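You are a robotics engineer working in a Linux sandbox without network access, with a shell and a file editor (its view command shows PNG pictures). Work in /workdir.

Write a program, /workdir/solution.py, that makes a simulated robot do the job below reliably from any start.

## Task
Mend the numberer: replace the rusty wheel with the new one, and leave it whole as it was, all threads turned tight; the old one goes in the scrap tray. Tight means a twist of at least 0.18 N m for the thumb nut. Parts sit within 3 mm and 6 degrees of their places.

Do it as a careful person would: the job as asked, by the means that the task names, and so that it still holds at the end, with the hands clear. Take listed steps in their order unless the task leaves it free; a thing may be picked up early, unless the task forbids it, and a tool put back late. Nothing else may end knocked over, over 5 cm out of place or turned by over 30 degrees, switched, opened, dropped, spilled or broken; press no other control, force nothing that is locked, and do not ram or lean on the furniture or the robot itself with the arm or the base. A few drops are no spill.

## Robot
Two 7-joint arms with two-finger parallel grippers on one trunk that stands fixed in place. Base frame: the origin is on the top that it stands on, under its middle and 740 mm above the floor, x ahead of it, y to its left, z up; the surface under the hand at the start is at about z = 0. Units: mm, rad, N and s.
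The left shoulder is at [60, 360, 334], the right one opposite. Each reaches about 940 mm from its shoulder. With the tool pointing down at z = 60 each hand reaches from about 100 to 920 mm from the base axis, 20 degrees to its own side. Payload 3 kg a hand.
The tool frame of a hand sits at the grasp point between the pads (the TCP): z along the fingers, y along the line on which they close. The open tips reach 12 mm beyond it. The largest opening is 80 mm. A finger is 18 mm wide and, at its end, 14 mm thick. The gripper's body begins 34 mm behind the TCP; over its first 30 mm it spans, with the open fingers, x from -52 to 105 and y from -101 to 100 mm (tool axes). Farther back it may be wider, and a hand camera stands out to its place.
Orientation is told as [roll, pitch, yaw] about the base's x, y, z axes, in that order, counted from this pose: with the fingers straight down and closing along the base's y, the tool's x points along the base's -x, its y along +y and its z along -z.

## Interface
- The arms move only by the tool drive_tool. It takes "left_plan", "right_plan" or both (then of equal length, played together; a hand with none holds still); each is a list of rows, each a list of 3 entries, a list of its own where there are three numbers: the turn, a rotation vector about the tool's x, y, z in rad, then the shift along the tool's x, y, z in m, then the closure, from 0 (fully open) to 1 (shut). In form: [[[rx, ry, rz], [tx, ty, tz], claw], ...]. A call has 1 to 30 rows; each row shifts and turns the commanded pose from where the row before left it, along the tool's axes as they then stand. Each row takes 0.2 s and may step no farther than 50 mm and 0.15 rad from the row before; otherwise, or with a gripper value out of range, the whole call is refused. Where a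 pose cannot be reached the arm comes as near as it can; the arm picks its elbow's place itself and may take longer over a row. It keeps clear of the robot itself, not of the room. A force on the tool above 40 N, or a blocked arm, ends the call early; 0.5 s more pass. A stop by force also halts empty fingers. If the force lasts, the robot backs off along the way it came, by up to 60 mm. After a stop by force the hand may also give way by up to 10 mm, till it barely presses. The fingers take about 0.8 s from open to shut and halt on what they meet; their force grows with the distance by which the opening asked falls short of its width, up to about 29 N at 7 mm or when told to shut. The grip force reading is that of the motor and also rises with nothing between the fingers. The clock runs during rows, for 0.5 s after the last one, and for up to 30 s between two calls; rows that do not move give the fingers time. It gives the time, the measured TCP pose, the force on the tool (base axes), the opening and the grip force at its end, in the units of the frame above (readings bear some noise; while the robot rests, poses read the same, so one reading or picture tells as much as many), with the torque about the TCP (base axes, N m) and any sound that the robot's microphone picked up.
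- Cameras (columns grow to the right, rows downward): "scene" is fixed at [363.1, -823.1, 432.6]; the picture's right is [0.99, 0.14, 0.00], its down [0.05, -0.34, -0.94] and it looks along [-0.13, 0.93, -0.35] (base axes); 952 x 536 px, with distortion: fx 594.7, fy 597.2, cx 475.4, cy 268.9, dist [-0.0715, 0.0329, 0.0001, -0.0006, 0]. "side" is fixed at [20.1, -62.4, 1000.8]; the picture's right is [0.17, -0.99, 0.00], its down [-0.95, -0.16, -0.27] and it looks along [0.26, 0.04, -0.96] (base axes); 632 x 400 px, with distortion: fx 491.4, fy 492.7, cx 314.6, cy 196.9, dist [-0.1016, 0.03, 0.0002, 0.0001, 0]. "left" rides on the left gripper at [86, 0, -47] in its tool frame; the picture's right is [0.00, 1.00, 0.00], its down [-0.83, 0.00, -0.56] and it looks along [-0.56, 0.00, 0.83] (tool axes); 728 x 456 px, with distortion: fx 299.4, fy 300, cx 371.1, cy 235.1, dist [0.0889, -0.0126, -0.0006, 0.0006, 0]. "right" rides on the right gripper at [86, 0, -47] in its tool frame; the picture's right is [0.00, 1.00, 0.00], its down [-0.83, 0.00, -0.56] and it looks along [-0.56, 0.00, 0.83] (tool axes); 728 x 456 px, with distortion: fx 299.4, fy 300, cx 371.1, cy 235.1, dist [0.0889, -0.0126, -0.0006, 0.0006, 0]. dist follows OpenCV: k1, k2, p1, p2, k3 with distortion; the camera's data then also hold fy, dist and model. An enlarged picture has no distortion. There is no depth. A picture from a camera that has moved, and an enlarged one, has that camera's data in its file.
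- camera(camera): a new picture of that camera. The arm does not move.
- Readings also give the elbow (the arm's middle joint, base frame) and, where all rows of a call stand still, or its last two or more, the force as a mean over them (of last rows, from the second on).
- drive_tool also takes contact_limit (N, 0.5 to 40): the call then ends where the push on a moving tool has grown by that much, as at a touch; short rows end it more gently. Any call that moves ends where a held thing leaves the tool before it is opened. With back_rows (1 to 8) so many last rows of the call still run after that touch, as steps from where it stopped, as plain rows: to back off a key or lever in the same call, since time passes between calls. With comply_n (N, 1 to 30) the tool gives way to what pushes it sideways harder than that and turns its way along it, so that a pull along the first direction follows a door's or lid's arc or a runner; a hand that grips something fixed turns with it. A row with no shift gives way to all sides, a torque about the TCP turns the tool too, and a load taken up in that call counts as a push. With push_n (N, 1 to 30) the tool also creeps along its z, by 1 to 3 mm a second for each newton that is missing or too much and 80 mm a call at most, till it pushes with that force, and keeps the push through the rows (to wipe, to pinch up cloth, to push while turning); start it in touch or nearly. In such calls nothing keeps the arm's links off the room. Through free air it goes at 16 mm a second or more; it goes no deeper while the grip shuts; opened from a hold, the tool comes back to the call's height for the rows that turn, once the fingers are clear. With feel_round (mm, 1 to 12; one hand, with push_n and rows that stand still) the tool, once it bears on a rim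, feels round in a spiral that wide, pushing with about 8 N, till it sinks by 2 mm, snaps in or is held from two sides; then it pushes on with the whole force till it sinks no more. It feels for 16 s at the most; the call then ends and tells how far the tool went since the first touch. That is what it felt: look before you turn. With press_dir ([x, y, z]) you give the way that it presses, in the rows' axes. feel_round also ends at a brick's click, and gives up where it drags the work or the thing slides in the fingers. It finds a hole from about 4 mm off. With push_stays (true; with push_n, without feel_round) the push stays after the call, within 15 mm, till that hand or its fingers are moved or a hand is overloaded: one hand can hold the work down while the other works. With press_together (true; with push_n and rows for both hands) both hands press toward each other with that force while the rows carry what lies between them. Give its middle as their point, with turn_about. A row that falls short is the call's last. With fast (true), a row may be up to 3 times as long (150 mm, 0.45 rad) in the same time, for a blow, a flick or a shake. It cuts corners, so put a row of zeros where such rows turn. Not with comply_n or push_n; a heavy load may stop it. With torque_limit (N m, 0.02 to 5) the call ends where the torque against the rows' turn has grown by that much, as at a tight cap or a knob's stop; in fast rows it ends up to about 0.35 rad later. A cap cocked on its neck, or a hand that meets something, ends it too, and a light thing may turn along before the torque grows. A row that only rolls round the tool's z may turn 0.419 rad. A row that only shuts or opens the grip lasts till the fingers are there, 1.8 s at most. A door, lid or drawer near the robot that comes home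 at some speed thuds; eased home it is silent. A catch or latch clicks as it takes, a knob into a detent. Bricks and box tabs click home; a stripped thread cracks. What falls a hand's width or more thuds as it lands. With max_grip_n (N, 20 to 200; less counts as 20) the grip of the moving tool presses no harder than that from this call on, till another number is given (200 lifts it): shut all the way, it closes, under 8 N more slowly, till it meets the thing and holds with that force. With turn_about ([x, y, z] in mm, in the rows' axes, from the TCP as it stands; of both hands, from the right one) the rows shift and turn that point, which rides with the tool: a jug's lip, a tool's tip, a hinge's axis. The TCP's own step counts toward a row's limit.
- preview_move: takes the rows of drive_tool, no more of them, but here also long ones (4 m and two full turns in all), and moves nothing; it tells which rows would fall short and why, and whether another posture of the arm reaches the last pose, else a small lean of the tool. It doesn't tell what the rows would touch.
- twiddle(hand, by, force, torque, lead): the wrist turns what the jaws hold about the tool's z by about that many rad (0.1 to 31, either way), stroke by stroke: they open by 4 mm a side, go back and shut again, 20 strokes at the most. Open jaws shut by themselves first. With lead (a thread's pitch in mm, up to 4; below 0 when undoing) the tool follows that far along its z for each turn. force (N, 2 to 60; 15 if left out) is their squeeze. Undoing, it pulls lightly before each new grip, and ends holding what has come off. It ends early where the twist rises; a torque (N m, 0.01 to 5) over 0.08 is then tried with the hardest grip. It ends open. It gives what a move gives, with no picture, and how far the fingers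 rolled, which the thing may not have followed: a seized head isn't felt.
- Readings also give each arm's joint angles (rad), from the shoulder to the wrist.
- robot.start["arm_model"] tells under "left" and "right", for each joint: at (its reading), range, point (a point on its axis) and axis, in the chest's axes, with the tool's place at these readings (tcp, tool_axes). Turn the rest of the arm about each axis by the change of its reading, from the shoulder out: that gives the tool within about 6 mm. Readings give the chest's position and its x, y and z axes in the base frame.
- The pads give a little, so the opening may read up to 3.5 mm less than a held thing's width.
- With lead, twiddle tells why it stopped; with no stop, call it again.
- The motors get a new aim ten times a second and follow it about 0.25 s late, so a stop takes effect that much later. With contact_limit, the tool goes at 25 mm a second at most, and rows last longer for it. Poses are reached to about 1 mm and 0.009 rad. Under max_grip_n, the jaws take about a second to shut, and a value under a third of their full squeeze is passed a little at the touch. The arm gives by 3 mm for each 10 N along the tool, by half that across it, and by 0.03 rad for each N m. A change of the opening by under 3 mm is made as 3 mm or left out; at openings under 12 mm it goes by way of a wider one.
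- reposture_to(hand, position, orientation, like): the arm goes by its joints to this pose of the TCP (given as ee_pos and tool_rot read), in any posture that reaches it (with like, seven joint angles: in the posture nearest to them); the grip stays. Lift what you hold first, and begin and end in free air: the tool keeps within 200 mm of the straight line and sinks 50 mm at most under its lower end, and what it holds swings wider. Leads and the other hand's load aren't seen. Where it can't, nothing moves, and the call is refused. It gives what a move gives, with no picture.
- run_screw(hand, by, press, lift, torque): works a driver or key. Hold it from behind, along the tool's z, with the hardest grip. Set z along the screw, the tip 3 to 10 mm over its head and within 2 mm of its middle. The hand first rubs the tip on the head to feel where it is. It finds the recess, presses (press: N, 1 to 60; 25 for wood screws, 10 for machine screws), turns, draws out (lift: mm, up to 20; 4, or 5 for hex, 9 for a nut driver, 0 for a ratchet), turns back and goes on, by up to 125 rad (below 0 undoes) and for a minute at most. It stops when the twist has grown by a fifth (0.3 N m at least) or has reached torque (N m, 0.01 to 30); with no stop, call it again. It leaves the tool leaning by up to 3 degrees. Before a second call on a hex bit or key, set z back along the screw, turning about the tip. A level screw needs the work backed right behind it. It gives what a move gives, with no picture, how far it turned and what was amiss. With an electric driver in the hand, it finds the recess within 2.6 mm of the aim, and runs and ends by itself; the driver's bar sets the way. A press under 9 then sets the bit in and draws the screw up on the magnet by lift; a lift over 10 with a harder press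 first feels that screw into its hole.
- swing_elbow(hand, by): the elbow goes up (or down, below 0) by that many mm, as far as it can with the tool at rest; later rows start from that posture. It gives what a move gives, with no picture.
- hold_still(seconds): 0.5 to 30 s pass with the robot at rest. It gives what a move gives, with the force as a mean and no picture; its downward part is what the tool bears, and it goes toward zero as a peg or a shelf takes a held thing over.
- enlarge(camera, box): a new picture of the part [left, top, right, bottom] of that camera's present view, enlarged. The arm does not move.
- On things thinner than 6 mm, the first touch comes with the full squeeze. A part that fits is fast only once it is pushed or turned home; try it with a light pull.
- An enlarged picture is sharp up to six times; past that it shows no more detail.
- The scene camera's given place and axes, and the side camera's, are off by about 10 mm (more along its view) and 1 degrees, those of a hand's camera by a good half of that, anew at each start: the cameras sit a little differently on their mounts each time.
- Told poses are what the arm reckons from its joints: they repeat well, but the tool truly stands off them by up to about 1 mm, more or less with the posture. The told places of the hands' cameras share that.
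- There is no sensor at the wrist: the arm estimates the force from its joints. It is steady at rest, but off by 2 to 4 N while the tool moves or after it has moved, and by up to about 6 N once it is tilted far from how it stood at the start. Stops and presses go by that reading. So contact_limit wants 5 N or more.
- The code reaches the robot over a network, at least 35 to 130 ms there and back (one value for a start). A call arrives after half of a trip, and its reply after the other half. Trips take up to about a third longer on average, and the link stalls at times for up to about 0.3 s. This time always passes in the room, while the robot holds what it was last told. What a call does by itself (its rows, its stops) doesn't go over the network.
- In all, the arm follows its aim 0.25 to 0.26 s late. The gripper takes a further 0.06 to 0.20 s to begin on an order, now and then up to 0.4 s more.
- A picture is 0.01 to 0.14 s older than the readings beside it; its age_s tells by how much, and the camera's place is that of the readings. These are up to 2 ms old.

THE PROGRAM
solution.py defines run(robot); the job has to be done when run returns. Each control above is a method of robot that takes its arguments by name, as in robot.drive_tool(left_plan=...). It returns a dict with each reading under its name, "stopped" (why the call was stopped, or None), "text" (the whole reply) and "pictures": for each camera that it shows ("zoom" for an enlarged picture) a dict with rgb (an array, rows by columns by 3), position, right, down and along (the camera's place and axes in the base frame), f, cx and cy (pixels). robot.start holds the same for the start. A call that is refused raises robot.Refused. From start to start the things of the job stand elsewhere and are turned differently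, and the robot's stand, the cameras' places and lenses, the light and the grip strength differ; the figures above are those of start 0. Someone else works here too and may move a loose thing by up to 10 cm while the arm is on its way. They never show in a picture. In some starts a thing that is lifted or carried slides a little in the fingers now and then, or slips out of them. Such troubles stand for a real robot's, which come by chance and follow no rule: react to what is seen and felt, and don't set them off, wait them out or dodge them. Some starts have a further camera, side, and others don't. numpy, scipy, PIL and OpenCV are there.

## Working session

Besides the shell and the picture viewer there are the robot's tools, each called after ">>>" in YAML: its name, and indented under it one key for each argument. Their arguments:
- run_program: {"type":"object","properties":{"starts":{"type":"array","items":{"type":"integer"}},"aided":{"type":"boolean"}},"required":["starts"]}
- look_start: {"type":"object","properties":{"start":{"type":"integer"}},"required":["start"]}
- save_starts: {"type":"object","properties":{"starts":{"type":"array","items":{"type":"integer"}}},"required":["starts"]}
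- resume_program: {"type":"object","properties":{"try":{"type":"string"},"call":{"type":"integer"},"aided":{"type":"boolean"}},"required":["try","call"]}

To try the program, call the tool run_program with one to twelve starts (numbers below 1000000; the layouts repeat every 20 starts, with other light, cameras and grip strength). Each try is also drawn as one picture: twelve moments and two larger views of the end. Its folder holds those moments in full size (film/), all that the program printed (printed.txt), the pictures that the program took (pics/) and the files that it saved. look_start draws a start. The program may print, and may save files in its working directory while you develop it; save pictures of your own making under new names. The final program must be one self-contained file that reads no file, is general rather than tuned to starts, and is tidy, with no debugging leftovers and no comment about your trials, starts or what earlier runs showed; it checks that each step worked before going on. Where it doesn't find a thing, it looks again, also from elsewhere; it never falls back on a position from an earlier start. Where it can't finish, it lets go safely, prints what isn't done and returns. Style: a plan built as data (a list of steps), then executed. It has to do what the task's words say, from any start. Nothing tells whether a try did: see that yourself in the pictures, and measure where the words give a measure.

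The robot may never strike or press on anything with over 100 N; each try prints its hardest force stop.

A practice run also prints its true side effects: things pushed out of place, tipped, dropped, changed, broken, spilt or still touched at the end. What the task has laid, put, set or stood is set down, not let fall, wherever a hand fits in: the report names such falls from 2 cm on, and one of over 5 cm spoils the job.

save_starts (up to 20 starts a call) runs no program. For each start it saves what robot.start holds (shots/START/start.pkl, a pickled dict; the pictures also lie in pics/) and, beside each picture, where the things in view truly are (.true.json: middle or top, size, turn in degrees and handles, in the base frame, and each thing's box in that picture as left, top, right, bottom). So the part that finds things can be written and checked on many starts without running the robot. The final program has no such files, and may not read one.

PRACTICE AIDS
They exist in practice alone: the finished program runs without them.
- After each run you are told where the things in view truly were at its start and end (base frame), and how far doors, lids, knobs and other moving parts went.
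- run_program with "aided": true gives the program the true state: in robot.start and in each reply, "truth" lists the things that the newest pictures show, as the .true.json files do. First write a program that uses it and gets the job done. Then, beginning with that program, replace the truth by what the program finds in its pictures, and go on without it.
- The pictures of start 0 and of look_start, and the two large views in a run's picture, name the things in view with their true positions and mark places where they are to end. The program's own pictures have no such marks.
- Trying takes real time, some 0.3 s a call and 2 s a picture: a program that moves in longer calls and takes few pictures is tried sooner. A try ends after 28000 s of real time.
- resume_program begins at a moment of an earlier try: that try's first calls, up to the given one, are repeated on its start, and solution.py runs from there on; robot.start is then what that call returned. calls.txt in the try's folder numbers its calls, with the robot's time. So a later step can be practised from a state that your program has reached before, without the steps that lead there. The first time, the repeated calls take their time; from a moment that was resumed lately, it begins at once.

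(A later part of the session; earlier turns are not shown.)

View /workdir/dev/m_scene.png

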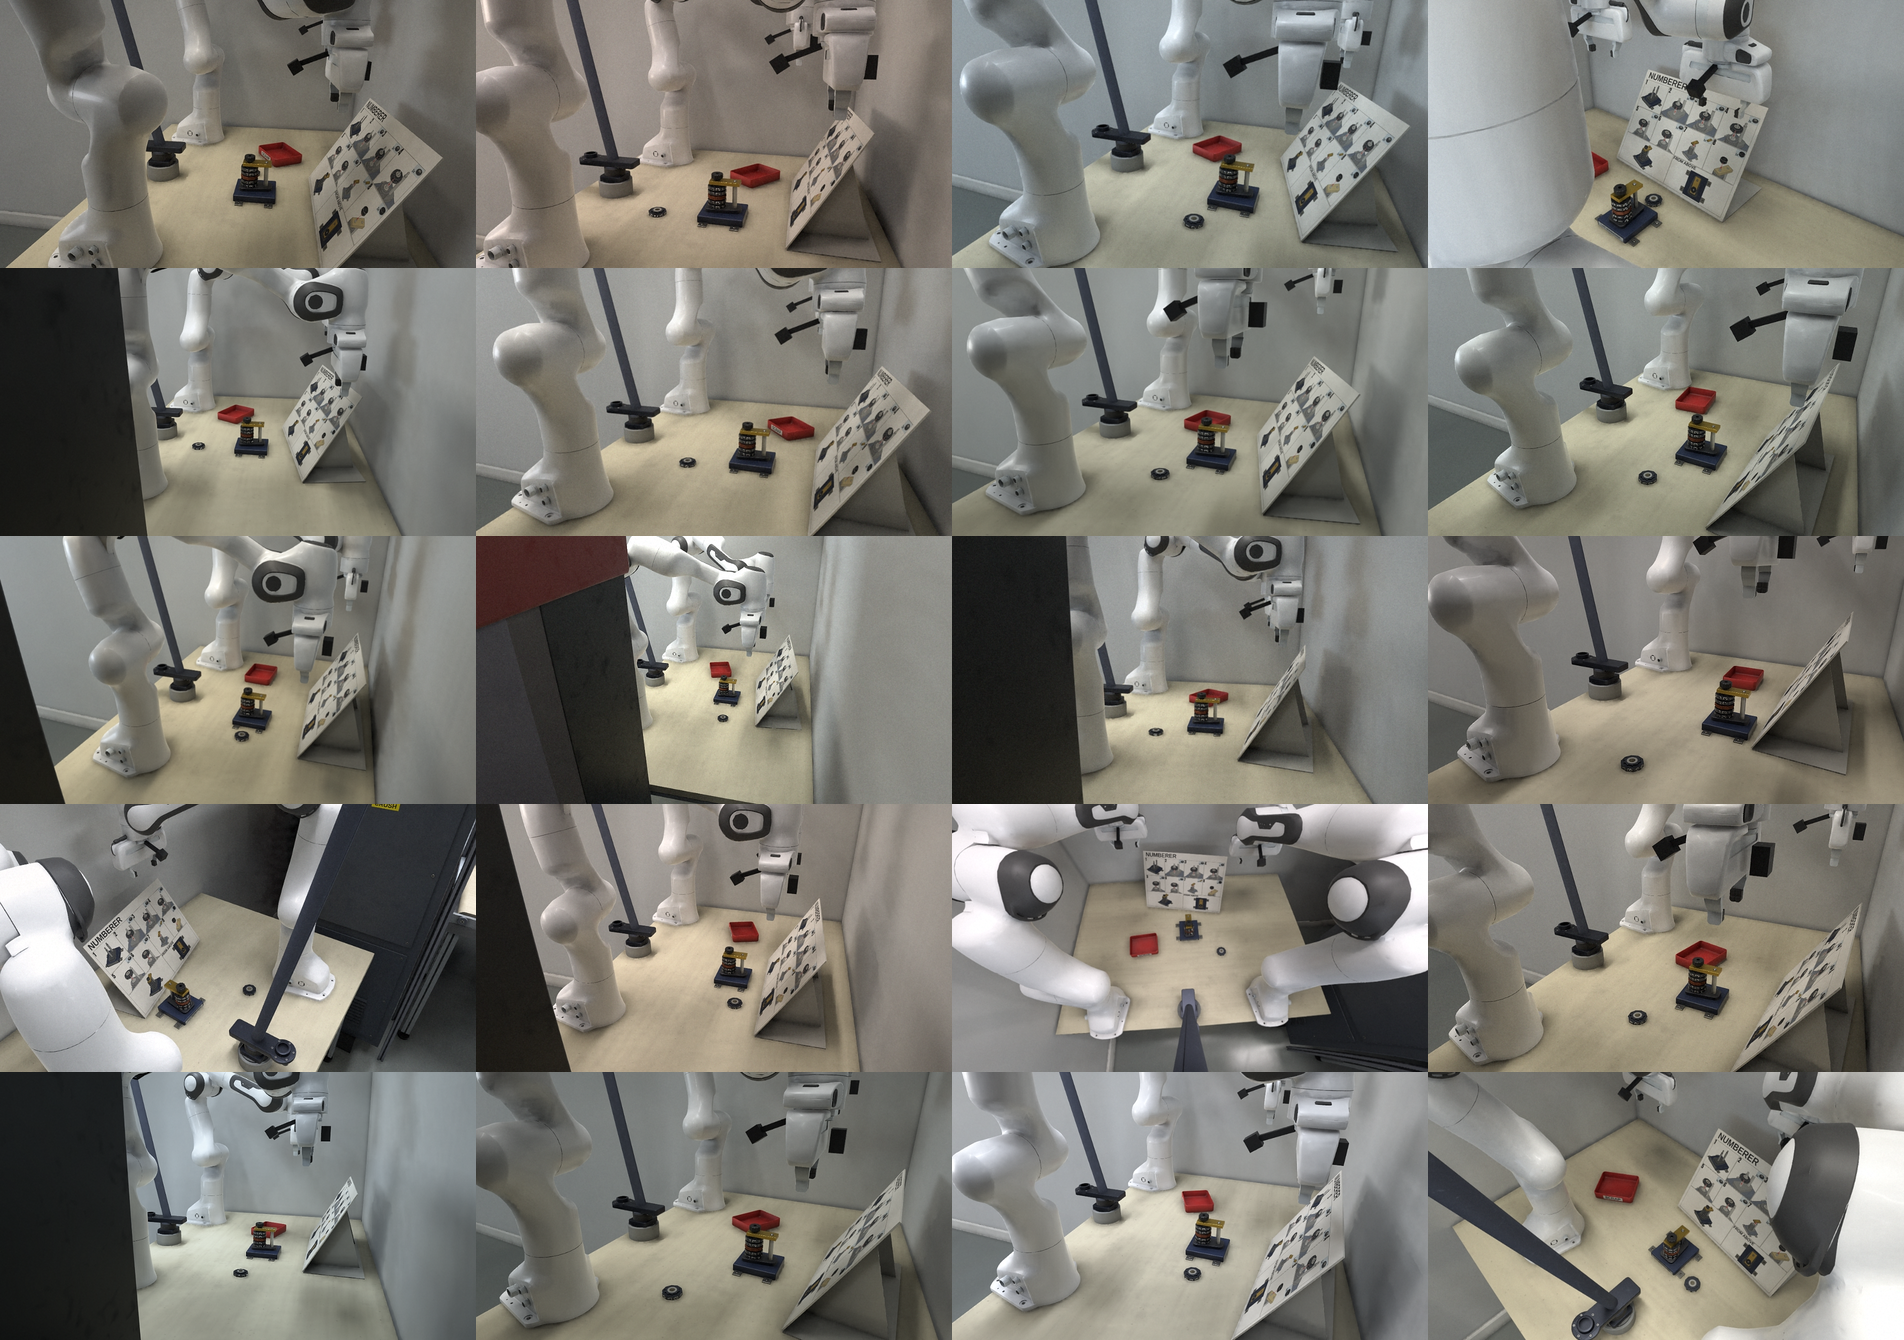

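View /workdir/dev/m_side.png

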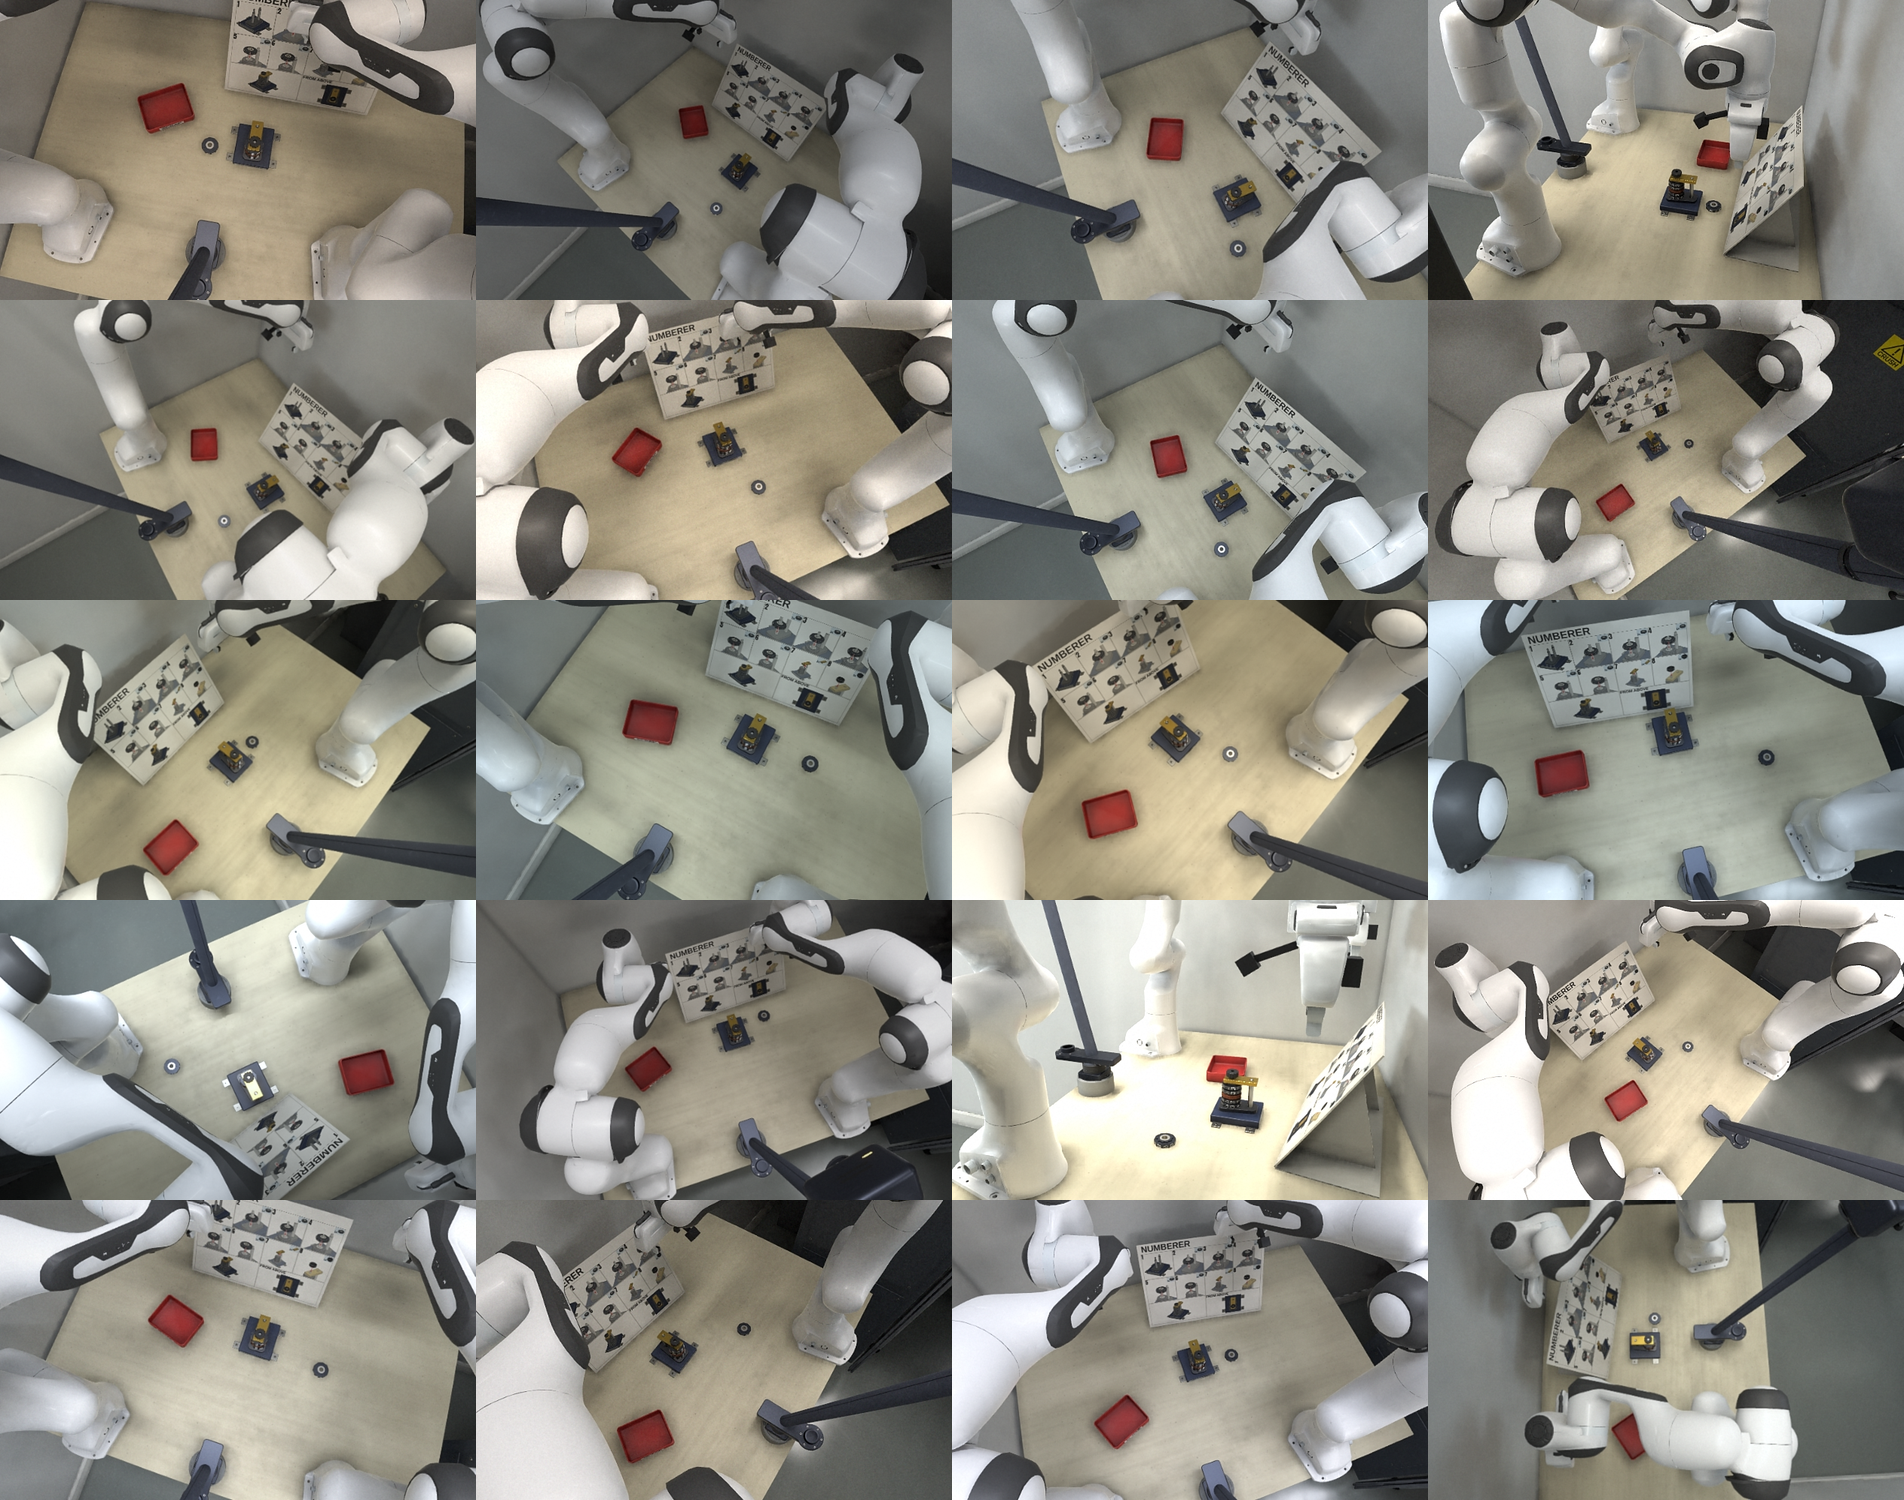

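```bash
cd /workdir; cat > dev/lib0.py <<'E'
import numpy as np, cv2, pickle, math
from scipy.spatial.transform import Rotation as Rot
R0=np.diag([-1.,1.,-1.])
def rot(rpy): return Rot.from_euler('xyz',rpy).as_matrix()@R0
class Arm:
    def __init__(s,robot,side):
        s.r=robot; s.side=side; s.last=robot.start; s.claw=0.
        s.sync()
    def sync(s):
        s.p=np.array(s.last[s.side+'_ee_pos'],float); s.R=rot(s.last[s.side+'_tool_rot'])
    def rows(s,p,R,claw,step=40.,astep=.14):
        rv=Rot.from_matrix(s.R.T@R).as_rotvec(); d=np.array(p,float)-s.p
        n=max(1,math.ceil(np.linalg.norm(d)/step),math.ceil(np.linalg.norm(rv)/astep))
        out=[];Rc=s.R.copy()
        for i in range(n):
            out.append([(rv/n).tolist(),(Rc.T@d/n/1000).tolist(),claw]); Rc=Rc@Rot.from_rotvec(rv/n).as_matrix()
        s.p=np.array(p,float); s.R=R
        return out
    def drive(s,rows,**k):
        for i in range(0,len(rows),30):
            s.last=s.r.drive_tool(**{s.side+'_plan':rows[i:i+30]},**k)
        s.show(); return s.last
    def show(s,tag=''):
        l=s.last;h=s.side
        print(tag,'t',l['clock'],'cmd',np.round(s.p,1),'pos',l[h+'_ee_pos'],l[h+'_tool_rot'],'F',l[h+'_ft_force'],'T',l[h+'_torque'],'w',l[h+'_width'],l[h+'_finger_force'],'stop',l['stopped'])
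    def go(s,p,rpy=None,claw=None,step=40.,**k):
        if claw is not None: s.claw=claw
        return s.drive(s.rows(p,s.R if rpy is None else rot(rpy),s.claw,step),**k)
def proj(pic,P):
    d=np.array(P,float)-pic['position']
    x=d@pic['right']/(d@pic['along']);y=d@pic['down']/(d@pic['along'])
    k=pic.get('dist')
    if k is not None:
        r2=x*x+y*y; q=1+k[0]*r2+k[1]*r2*r2
        x,y=x*q+2*k[2]*x*y+k[3]*(r2+2*x*x),y*q+k[2]*(r2+2*y*y)+2*k[3]*x*y
    return np.stack([pic['cx']+pic['f']*x,pic['cy']+pic.get('fy',pic['f'])*y],-1)
def keep(name,pic):
    pickle.dump(pic,open(name+'.pkl','wb')); cv2.imwrite(name+'.png',pic['rgb'][...,::-1])
E
cat dev/lib0.py > solution.py; cat >> solution.py <<'E'
def run(robot):
    print(robot.start.keys())
    T=robot.start['truth']; print(T)
    z=robot.enlarge(camera='scene',box=[440,290,600,420]); print(z.keys(), z['text']); keep('a_scene',z['pictures']['zoom'])
    print({k:(v.shape if k=='rgb' else v) for k,v in z['pictures']['zoom'].items()})
    a=Arm(robot,'right')
    r=a.go([440,-175,330],[0,0,0]); print(r['text'], r.keys(), list(r['pictures']))
    r=a.go([400,-175,250],[0,-0.35,0])
    z=robot.camera(camera='right'); keep('a_leaf',z['pictures']['right'])
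    z=robot.enlarge(camera='right',box=[100,0,640,338]); keep('a_leaf_z',z['pictures']['zoom'])
    print({k:(v.shape if k=='rgb' else v) for k,v in z['pictures']['zoom'].items()})
    for i,(p,y) in enumerate([([285,-75,220],0),([285,-75,140],0),([285,-75,140],1.4),([285,-75,140],-1.4)]):
        r=a.go(p,[0,0,y]); print(r['right_joint angles'],r['right_elbow'])
        z=robot.camera(camera='right'); pic=z['pictures']['right']; keep('a_n%d'%i,pic)
        u,v=proj(pic,[285,-75,80]); h=60 if i==0 else 110
        z=robot.enlarge(camera='right',box=[int(u-h*1.3),int(v-h),int(u+h*1.3),int(v+h)]); keep('a_nz%d'%i,z['pictures']['zoom'])
    a.go([285,-75,220],[0,0,0])
E
```

```text
(no output)
```

>>> run_program:
  starts: [0]
  aided: true

```text
start 0: the program ran to its end; ended at 16 s after 18 calls; force stops 0; side effects: none; picture: runs/002_start0/film.png
truly, at the start (base frame, mm): wheel middle [285.0, -75.0, 36.0], turned -90.0 degrees; wheel middle [285.0, -75.0, 48.0], turned -90.0 degrees; wheel middle [285.0, 45.0, 6.0], turned 158.0 degrees; wheel middle [285.0, -75.0, 72.0], turned -90.0 degrees; wheel middle [285.0, -75.0, 84.0], turned -90.0 degrees; brass bridge middle [306.0, -75.0, 96.0], turned -90.0 degrees; thumb nut middle [285.0, -75.0, 108.0], turned -90.0 degrees; rusty wheel middle [285.0, -75.0, 60.0], turned -90.0 degrees; scrap tray top [368.0, 188.0, 4.0], turned -61.0 degrees; numberer leaflet middle [553.0, -175.0, 133.0], turned -91.0 degrees; scrap tray middle [368.0, 188.0, 16.0], turned -61.0 degrees
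truly, at the end (base frame, mm): wheel middle [285.0, -75.0, 36.0], turned -90.0 degrees; wheel middle [285.0, -75.0, 48.0], turned -90.0 degrees; wheel middle [285.0, 45.0, 6.0], turned 158.0 degrees; wheel middle [285.0, -75.0, 72.0], turned -90.0 degrees; wheel middle [285.0, -75.0, 84.0], turned -90.0 degrees; brass bridge middle [306.0, -75.0, 96.0], turned -90.0 degrees; thumb nut middle [285.0, -75.0, 108.0], turned -90.0 degrees; rusty wheel middle [285.0, -75.0, 60.0], turned -90.0 degrees; scrap tray top [368.0, 188.0, 4.0], turned -61.0 degrees; numberer leaflet middle [553.0, -175.0, 133.0], turned -91.0 degrees; scrap tray middle [368.0, 188.0, 16.0], turned -61.0 degrees
t_tool_rot: [0.0, 0.0, 0.0]
left_ft_force: [0.0, 0.1, -0.1]
left_torque: [-0.01, 0.04, -0.02]
left_width: 80.0
left_finger_force: 0.1
left_joint angles: [0.124, -0.257, 0.115, 2.232, 0.031, 1.166, 0.222]
left_elbow: [58.0, 350.9, 660.2]
right_ee_pos: [439.5, -175.1, 330.1]
right_tool_rot: [-0.001, -0.005, -0.002]
right_ft_force: [1.3, -0.1, -0.7]
right_torque: [0.21, 0.07, 0.05]
right_width: 80.0
right_finger_force: 0.1
right_joint angles: [1.089, -0.457, -0.59, 2.466, -0.286, 1.077, 0.688]
right_elbow: [65.0, -450.1, 647.9]
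right joints allow a turn about the tool's z of: [1.571, -4.887]
chest position: [-0.1, 0.0, 333.9]
chest axes: [[1.0, 0.0, 0.0], [0.0, 1.0, 0.0], [0.0, 0.0, 1.0]] dict_keys(['stopped', 'text', 'clock', 'left_ee_pos', 'left_tool_rot', 'left_ft_force', 'left_torque', 'left_width', 'left_finger_force', 'left_joint angles', 'left_elbow', 'right_ee_pos', 'right_tool_rot', 'right_ft_force', 'right_torque', 'right_width', 'right_finger_force', 'right_joint angles', 'right_elbow', "right joints allow a turn about the tool's z of", 'chest position', 'chest axes', 'truth', 'pictures']) []
 t 2.4 cmd [ 400. -175.  250.] pos [400.0, -174.9, 250.6] [-0.003, -0.349, 0.0] F [1.0, -1.7, 0.2] T [0.42, 0.11, 0.32] w 80.0 0.0 stop None
{'position': array([ 303.4, -175.2,  265.4]), 'right': array([-4.0e-04,  1.0e+00, -3.2e-03]), 'down': array([0.5861, 0.0028, 0.8102]), 'along': array([ 0.8102, -0.0015, -0.5861]), 'f': 416.7, 'cx': 365.7, 'cy': 311.7, 'age_s': 0.04, 'rgb': (453, 728, 3)}
 t 4.0 cmd [285. -75. 220.] pos [284.5, -75.3, 219.3] [-0.002, 0.0, 0.0] F [1.8, -1.5, -1.3] T [0.19, 0.45, 0.18] w 80.0 0.0 stop None
[1.26, -0.412, -0.387, 2.794, -0.227, 0.747, 1.07] [71.9, -423.0, 653.9]
 t 5.3 cmd [285. -75. 140.] pos [285.2, -75.7, 139.7] [0.0, 0.004, 0.002] F [1.1, -0.9, 0.2] T [0.07, 0.32, 0.28] w 80.0 0.1 stop None
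[1.292, -0.157, -0.428, 2.841, -0.141, 0.449, 0.997] [100.2, -346.0, 658.2]
 t 8.1 cmd [285. -75. 140.] pos [285.3, -74.7, 140.1] [0.003, 0.002, 1.403] F [1.7, -0.8, -0.7] T [0.29, 0.41, -0.02] w 80.0 0.0 stop None
[1.475, -0.171, -0.627, 2.836, -0.223, 0.459, -0.346] [109.0, -353.1, 657.0]
 t 13.2 cmd [285. -75. 140.] pos [285.7, -74.8, 140.1] [0.0, 0.004, -1.401] F [1.8, -0.8, -1.0] T [0.35, 0.2, -0.11] w 80.0 0.1 stop None
[0.145, -0.201, 0.833, 2.833, 0.34, 0.466, 2.065] [43.0, -301.2, 655.1]
 t 16.1 cmd [285. -75. 220.] pos [285.3, -74.9, 219.7] [-0.003, -0.002, 0.004] F [1.4, -0.7, -2.0] T [0.22, 0.33, 0.03] w 80.0 0.0 stop None
```

```bash
cd /workdir; ls runs/002_start0 runs/002_start0/*/; head -c 2500 runs/002_start0/printed.txt | tail -c 1200; cat runs/002_start0/calls.txt | cut -c1-200
```

```text
runs/002_start0:
a_leaf.pkl
a_leaf.png
a_leaf_z.pkl
a_leaf_z.png
a_n0.pkl
a_n0.png
a_n1.pkl
a_n1.png
a_n2.pkl
a_n2.png
a_n3.pkl
a_n3.png
a_nz0.pkl
a_nz0.png
a_nz1.pkl
a_nz1.png
a_nz2.pkl
a_nz2.png
a_nz3.pkl
a_nz3.png
a_scene.pkl
a_scene.png
calls.txt
film
film.png
pics
printed.txt
solution.py

runs/002_start0/film/:
00_0s.png
01_0s.png
02_5s.png
03_5s.png
04_5s.png
05_5s.png
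06_13s.png
07_13s.png
08_13s.png
09_13s.png
10_16s.png
11_16s.png

runs/002_start0/pics/:
000_left.json
000_left.png
000_right.json
000_right.png
000_scene.json
000_scene.png
000_side.json
000_side.png
001_zoom.json
001_zoom.png
004_right.json
004_right.png
005_zoom.json
005_zoom.png
007_right.json
007_right.png
008_zoom.json
008_zoom.png
011_right.json
011_right.png
012_zoom.json
012_zoom.png
014_right.json
014_right.png
015_zoom.json
015_zoom.png
018_right.json
018_right.png
019_zoom.json
019_zoom.png
 [100.0, 117.0]}, {'name': 'rusty wheel', 'centre': [285.0, -75.0, 60.0], 'size': [47.0, 45.0, 12.0], 'yaw': -90.0, 'tilt': 0, 'foot_top_z': [54.0, 66.0]}, {'name': 'scrap tray', 'top': [368.0, 188.0, 4.0], 'size': [134.0, 104.0], 'yaw': -61.0}, {'name': 'numberer leaflet', 'centre': [553.0, -175.0, 133.0], 'size': [420.0, 193.0, 265.0], 'yaw': -91.0, 'tilt': 0, 'foot_top_z': [0.0, 265.0]}, {'name': 'scrap tray', 'centre': [368.0, 188.0, 16.0], 'size': [140.0, 110.0, 32.0], 'yaw': -61.0, 'tilt': 0, 'foot_top_z': [0.0, 32.0]}]
dict_keys(['stopped', 'text', '4.11 times; it has an f, cx and cy of its own', 'truth', 'pictures']) 4.11 times; it has an f, cx and cy of its own
{'position': array([ 363.1, -823.1,  432.6]), 'right': array([0.9906, 0.1366, 0.    ]), 'down': array([ 0.0472, -0.3424, -0.9384]), 'along': array([-0.1282,  0.9296, -0.3456]), 'f': 2442.9, 'cx': 290.9, 'cy': -86.4, 'age_s': 0.036, 'rgb': (537, 952, 3)}
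 t 1.1 cmd [ 440. -175.  330.] pos [439.5, -175.1, 330.1] [-0.001, -0.005, -0.002] F [1.3, -0.1, -0.7] T [0.21, 0.07, 0.05] w 80.0 0.1 stop None
clock: 1.1
left_ee_pos: [519.1, 243.9, 377.5]
left_tool_rot: [0.0, 0.0, 0.0]
left_ft_force: [0.0, 0.1, -0.1]
left_torque: 1 0.1 s enlarge
2 1.1 s drive_tool
3 2.4 s drive_tool
4 2.5 s camera
5 2.6 s enlarge
6 4.0 s drive_tool
7 4.1 s camera
8 4.2 s enlarge
9 5.3 s drive_tool
10 5.4 s camera
11 5.5 s enlarge
12 8.1 s drive_tool
13 8.2 s camera
14 8.3 s enlarge
15 13.2 s drive_tool
16 13.3 s camera
17 13.4 s enlarge
18 16.1 s drive_tool
```

View /workdir/runs/002_start0/a_scene.png

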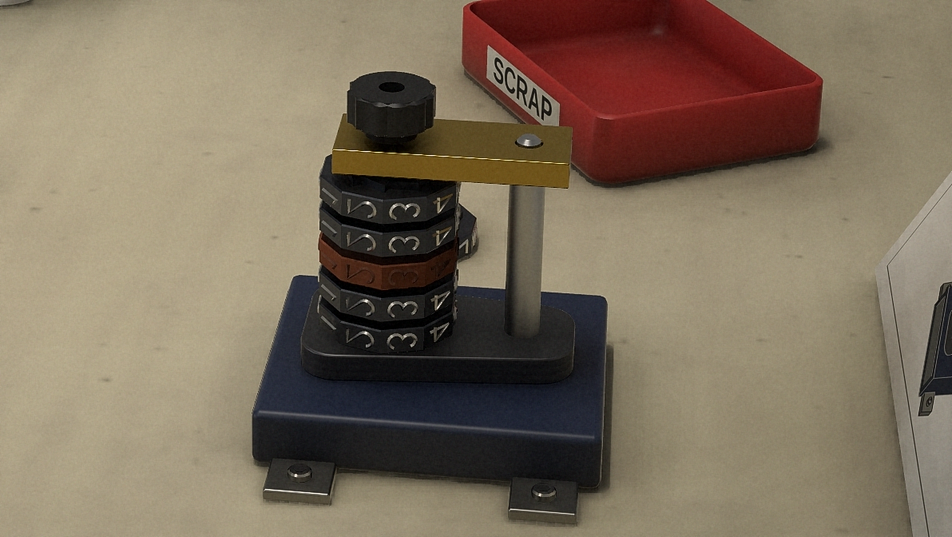

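View /workdir/runs/002_start0/a_leaf.png

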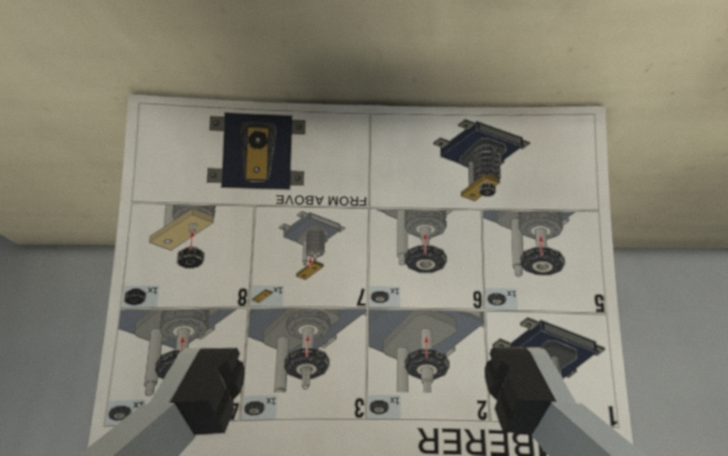

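View /workdir/runs/002_start0/a_nz1.png

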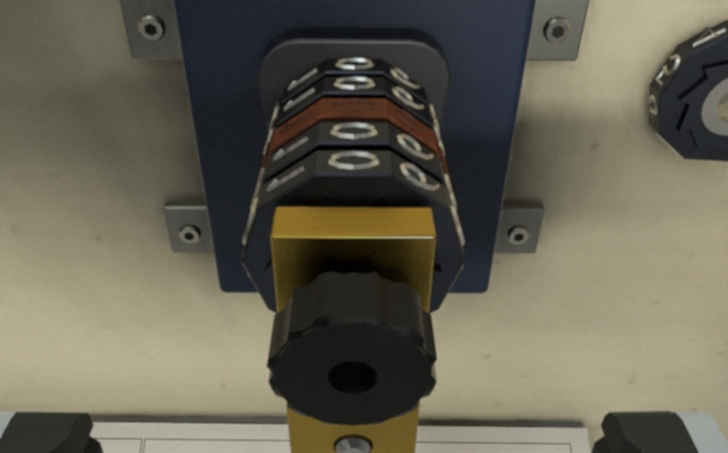

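View /workdir/runs/002_start0/a_nz2.png

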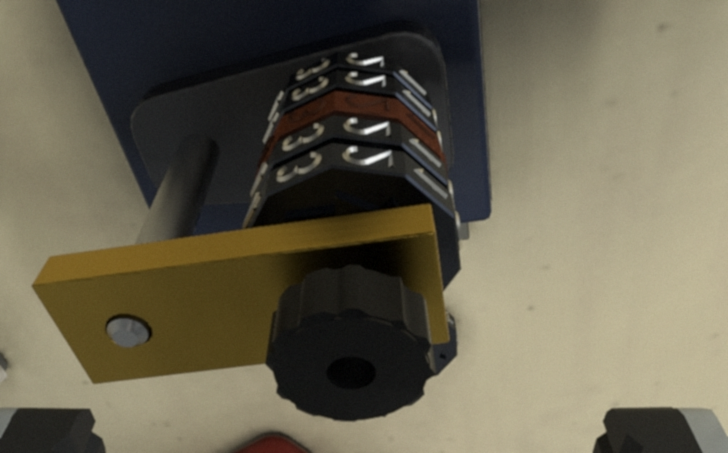

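View /workdir/runs/002_start0/a_n1.png

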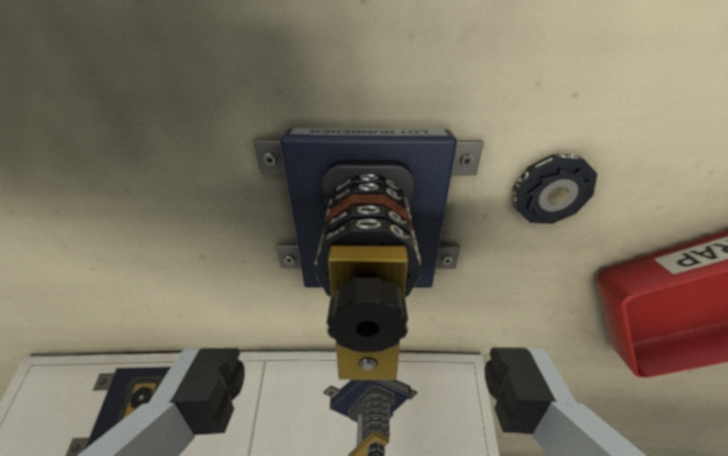

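```bash
cd /workdir; cat dev/lib0.py > solution.py; cat >> solution.py <<'E'
def run(robot):
    a=Arm(robot,'right')
    r=a.go([400,-175,330],[0,0,0])
    r=a.go([360,-175,320],[0,-0.2,0])
    z=robot.camera(camera='right'); keep('a_leaf',z['pictures']['right']); pic=z['pictures']['right']
    k=0
    for zc,xc in((190,595),(120,543),(45,490)):
      for yc in (-75,-275):
        u,v=proj(pic,[xc,yc,zc]); h=60
        z=robot.enlarge(camera='right',box=[int(u-h*1.7),int(v-h),int(u+h*1.7),int(v+h)]); keep('a_lz%d'%k,z['pictures']['zoom']);k+=1
    a.go([285,45,200],[0,0,0])
    for i,(p,rpy) in enumerate([([285,45,100],[0,0,0]),([300,45,50],[0,0,0]),([340,45,140],[0,0.6,0])]):
        r=a.go(p,rpy) if i!=1 else a.go([285,65,70],[0,0,0.0])
        z=robot.camera(camera='right'); pic=z['pictures']['right']; keep('a_n%d'%i,pic)
        u,v=proj(pic,[285,45,6]); h=60
        z=robot.enlarge(camera='right',box=[int(u-h*1.3),int(v-h),int(u+h*1.3),int(v+h)]); keep('a_nz%d'%i,z['pictures']['zoom'])
        a.go([285,45,150],[0,0,0])
E
sed -i 's/(\[285,45,100\],\[0,0,0\]),(\[300,45,50\],\[0,0,0\]),/([285,45,120],[0,0,0]),([300,45,50],[0,0,0]),/; s/a.go(\[285,65,70\],\[0,0,0.0\])/a.go([285,65,100],[0,0,0.0])/' solution.py
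```

```text
(no output)
```

>>> run_program:
  starts: [0]
  aided: true

```text
start 0: the program ran to its end; ended at 13 s after 22 calls; force stops 0; side effects: none; picture: runs/003_start0/film.png
truly, at the start (base frame, mm): wheel middle [285.0, -75.0, 36.0], turned -90.0 degrees; wheel middle [285.0, -75.0, 48.0], turned -90.0 degrees; wheel middle [285.0, 45.0, 6.0], turned 158.0 degrees; wheel middle [285.0, -75.0, 72.0], turned -90.0 degrees; wheel middle [285.0, -75.0, 84.0], turned -90.0 degrees; brass bridge middle [306.0, -75.0, 96.0], turned -90.0 degrees; thumb nut middle [285.0, -75.0, 108.0], turned -90.0 degrees; rusty wheel middle [285.0, -75.0, 60.0], turned -90.0 degrees; scrap tray top [368.0, 188.0, 4.0], turned -61.0 degrees; numberer leaflet middle [553.0, -175.0, 133.0], turned -91.0 degrees; scrap tray middle [368.0, 188.0, 16.0], turned -61.0 degrees
truly, at the end (base frame, mm): wheel middle [285.0, -75.0, 36.0], turned -90.0 degrees; wheel middle [285.0, -75.0, 48.0], turned -90.0 degrees; wheel middle [285.0, 45.0, 6.0], turned 158.0 degrees; wheel middle [285.0, -75.0, 72.0], turned -90.0 degrees; wheel middle [285.0, -75.0, 84.0], turned -90.0 degrees; brass bridge middle [306.0, -75.0, 96.0], turned -90.0 degrees; thumb nut middle [285.0, -75.0, 108.0], turned -90.0 degrees; rusty wheel middle [285.0, -75.0, 60.0], turned -90.0 degrees; scrap tray top [368.0, 188.0, 4.0], turned -61.0 degrees; scrap tray middle [368.0, 188.0, 16.0], turned -61.0 degrees; numberer leaflet middle [553.0, -175.0, 133.0], turned -91.0 degrees
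 t 1.2 cmd [ 400. -175.  330.] pos [399.2, -175.3, 330.5] [-0.001, -0.005, -0.002] F [1.5, -0.9, -0.7] T [0.22, 0.17, 0.15] w 80.0 0.1 stop None
 t 2.2 cmd [ 360. -175.  320.] pos [360.5, -175.1, 320.4] [0.002, -0.203, -0.002] F [0.9, -1.2, 0.1] T [0.36, 0.28, 0.27] w 80.0 0.0 stop None
 t 5.2 cmd [285.  45. 200.] pos [284.8, 44.7, 200.2] [-0.005, 0.0, -0.004] F [1.5, -1.2, 0.0] T [0.19, 0.06, 0.17] w 80.0 0.0 stop None
 t 6.2 cmd [285.  45. 120.] pos [285.0, 44.7, 119.5] [-0.002, 0.002, -0.002] F [1.1, -0.8, -0.8] T [0.26, 0.1, 0.25] w 80.0 0.1 stop None
 t 7.2 cmd [285.  45. 150.] pos [285.0, 44.1, 150.0] [-0.002, 0.0, -0.002] F [2.0, -0.4, 0.0] T [0.25, 0.44, 0.15] w 80.0 0.0 stop None
 t 8.2 cmd [285.  65. 100.] pos [285.3, 64.6, 99.5] [-0.004, 0.002, -0.002] F [1.8, -0.9, -0.5] T [0.17, 0.39, 0.21] w 80.0 0.1 stop None
 t 9.5 cmd [285.  45. 150.] pos [285.3, 44.1, 149.5] [0.0, 0.0, -0.002] F [1.4, -0.9, -1.3] T [0.24, 0.24, -0.07] w 80.0 0.0 stop None
 t 11.1 cmd [340.  45. 140.] pos [340.2, 45.3, 140.9] [0.004, 0.602, 0.005] F [1.1, -1.4, -3.8] T [0.21, 0.3, -0.13] w 80.0 0.1 stop None
 t 12.9 cmd [285.  45. 150.] pos [285.5, 44.0, 150.3] [0.004, 0.004, -0.004] F [1.8, -0.3, -0.5] T [0.39, 0.37, -0.05] w 80.0 0.0 stop None
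```

```bash
cd /workdir; cat > dev/mont.py <<'E'
import sys
from PIL import Image
out,cols,w=sys.argv[1],int(sys.argv[2]),int(sys.argv[3]); fs=sys.argv[4:]
rot=0
if fs[0]=='rot': rot=180; fs=fs[1:]
ims=[Image.open(f).convert('RGB').rotate(rot) for f in fs]
ims=[i.resize((w,int(i.height*w/i.width)),Image.LANCZOS) for i in ims]
h=max(i.height for i in ims)
W=Image.new('RGB',(cols*w,h*((len(ims)+cols-1)//cols)))
for k,i in enumerate(ims): W.paste(i,(k%cols*w,k//cols*h))
W.save(out)
E
R=runs/003_start0; python3 dev/mont.py dev/m.png 2 728 rot $R/a_lz[0-5].png;  python3 dev/mont.py dev/m2.png 2 728 $R/a_nz[0-2].png $R/a_n2.png
```

```text
(no output)
```

View /workdir/dev/m.png

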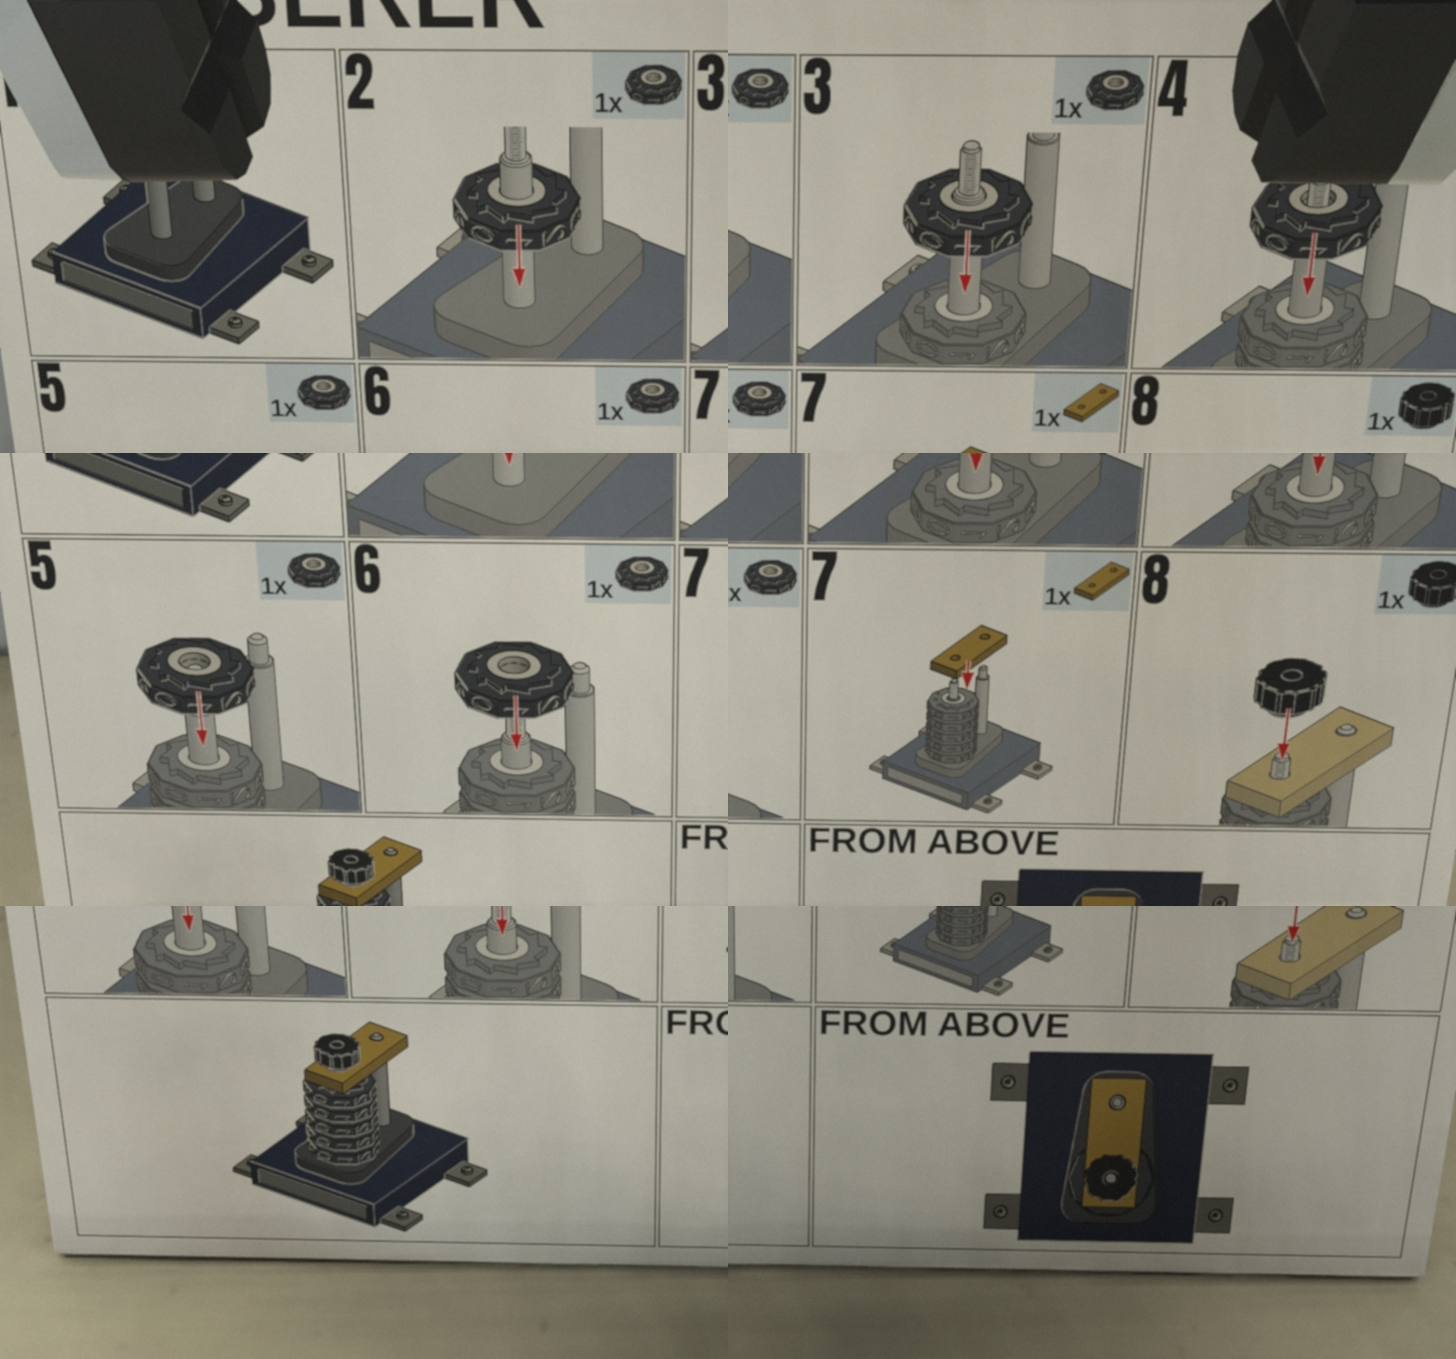

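View /workdir/dev/m2.png

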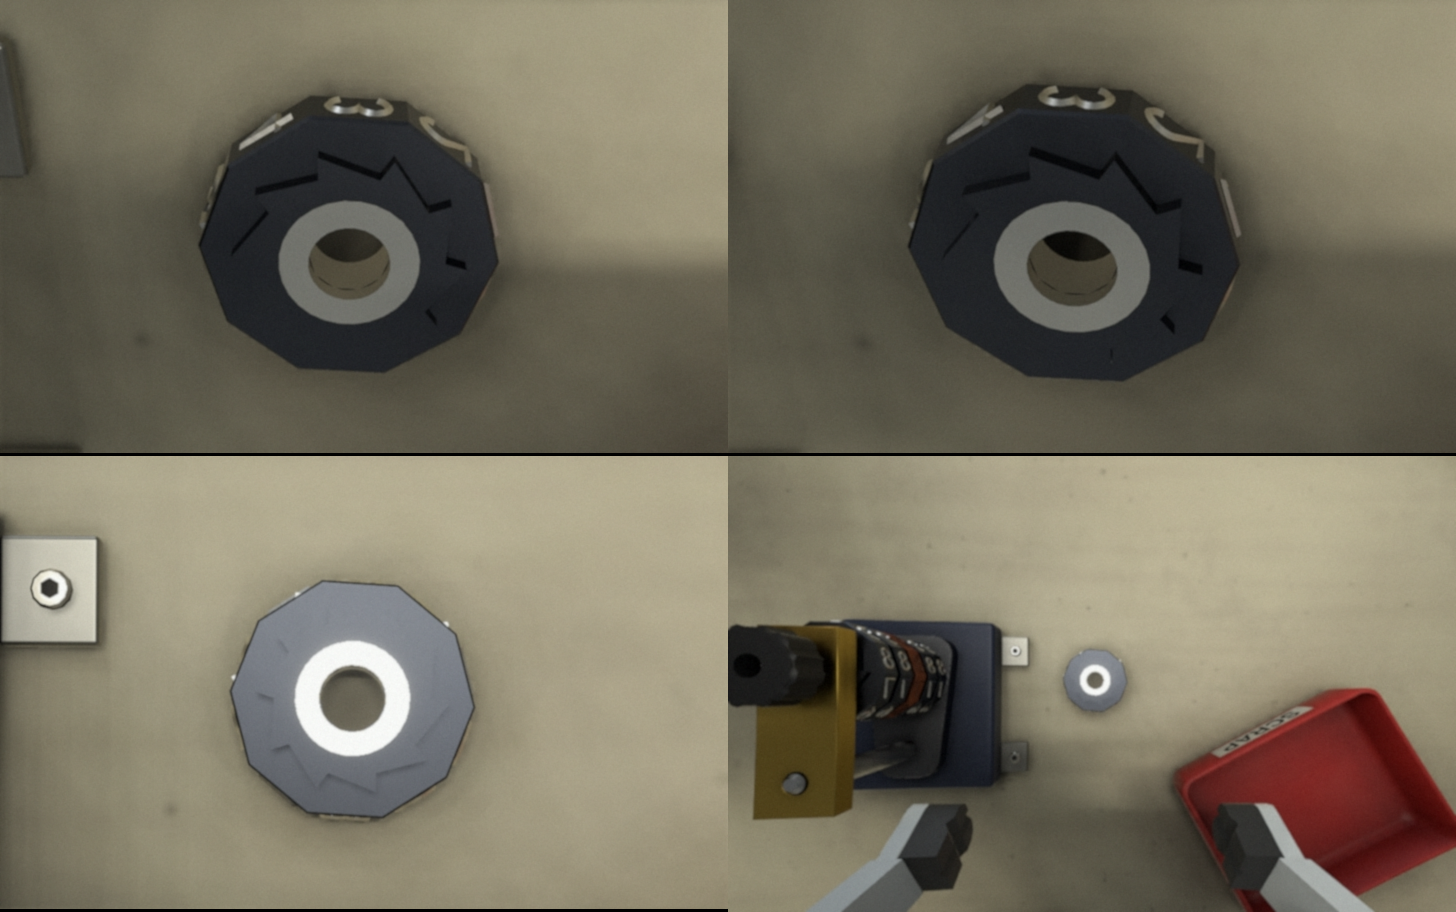

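```bash
cd /workdir; cat >> dev/lib0.py <<'E'
def tr(r,name):
    return [(t.get('centre'),t['yaw'],t.get('tilt')) for t in r.get('truth',[]) if t['name']==name]
def zoom(robot,cam,P,half,name,pic=None):
    if pic is None: pic=robot.start['pictures'][cam]
    u,v=proj(pic,P); h=half*pic['f']/((np.array(P)-pic['position'])@pic['along'])
    H,W=pic['rgb'].shape[:2]; w=h*W/H
    z=robot.enlarge(camera=cam,box=[int(max(0,u-w)),int(max(0,v-h)),int(min(W,u+w)),int(min(H,v+h))]); keep(name,z['pictures']['zoom']); return z
def hzoom(robot,a,P,half,name):
    pic=dict(robot.start['pictures'][a.side]); R=rot(a.last[a.side+'_tool_rot']); p=np.array(a.last[a.side+'_ee_pos'])
    pic.update(position=p+R@[86,0,-47],right=R@[0,1,0],down=R@[-.8265,0,-.5628],along=R@[-.5628,0,.8265])
    return zoom(robot,a.side,P,half,name,pic)
E
cat dev/lib0.py > solution.py; cat >> solution.py <<'E'
def run(robot):
    a=Arm(robot,'right')
    a.go([400,-175,330],[0,0,0])
    a.go([285,-75,200],[0,0,0],claw=0.45)
    a.go([285,-75,117])
    zoom(robot,'scene',[295,-75,100],65,'b0')
    hzoom(robot,a,[285,-75,117],45,'b1')
    r=robot.twiddle(hand='right',by=-6.3,force=30,lead=-1.25); print(r['text']); a.last=r; a.sync()
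    z=zoom(robot,'scene',[295,-75,100],65,'b2'); print(tr(z,'thumb nut'))
    r=robot.twiddle(hand='right',by=-31,force=20,lead=-1.25); print(r['text']); a.last=r; a.sync()
    z=zoom(robot,'scene',[295,-75,100],65,'b3'); print(tr(z,'thumb nut'))
E
```

```text
(no output)
```

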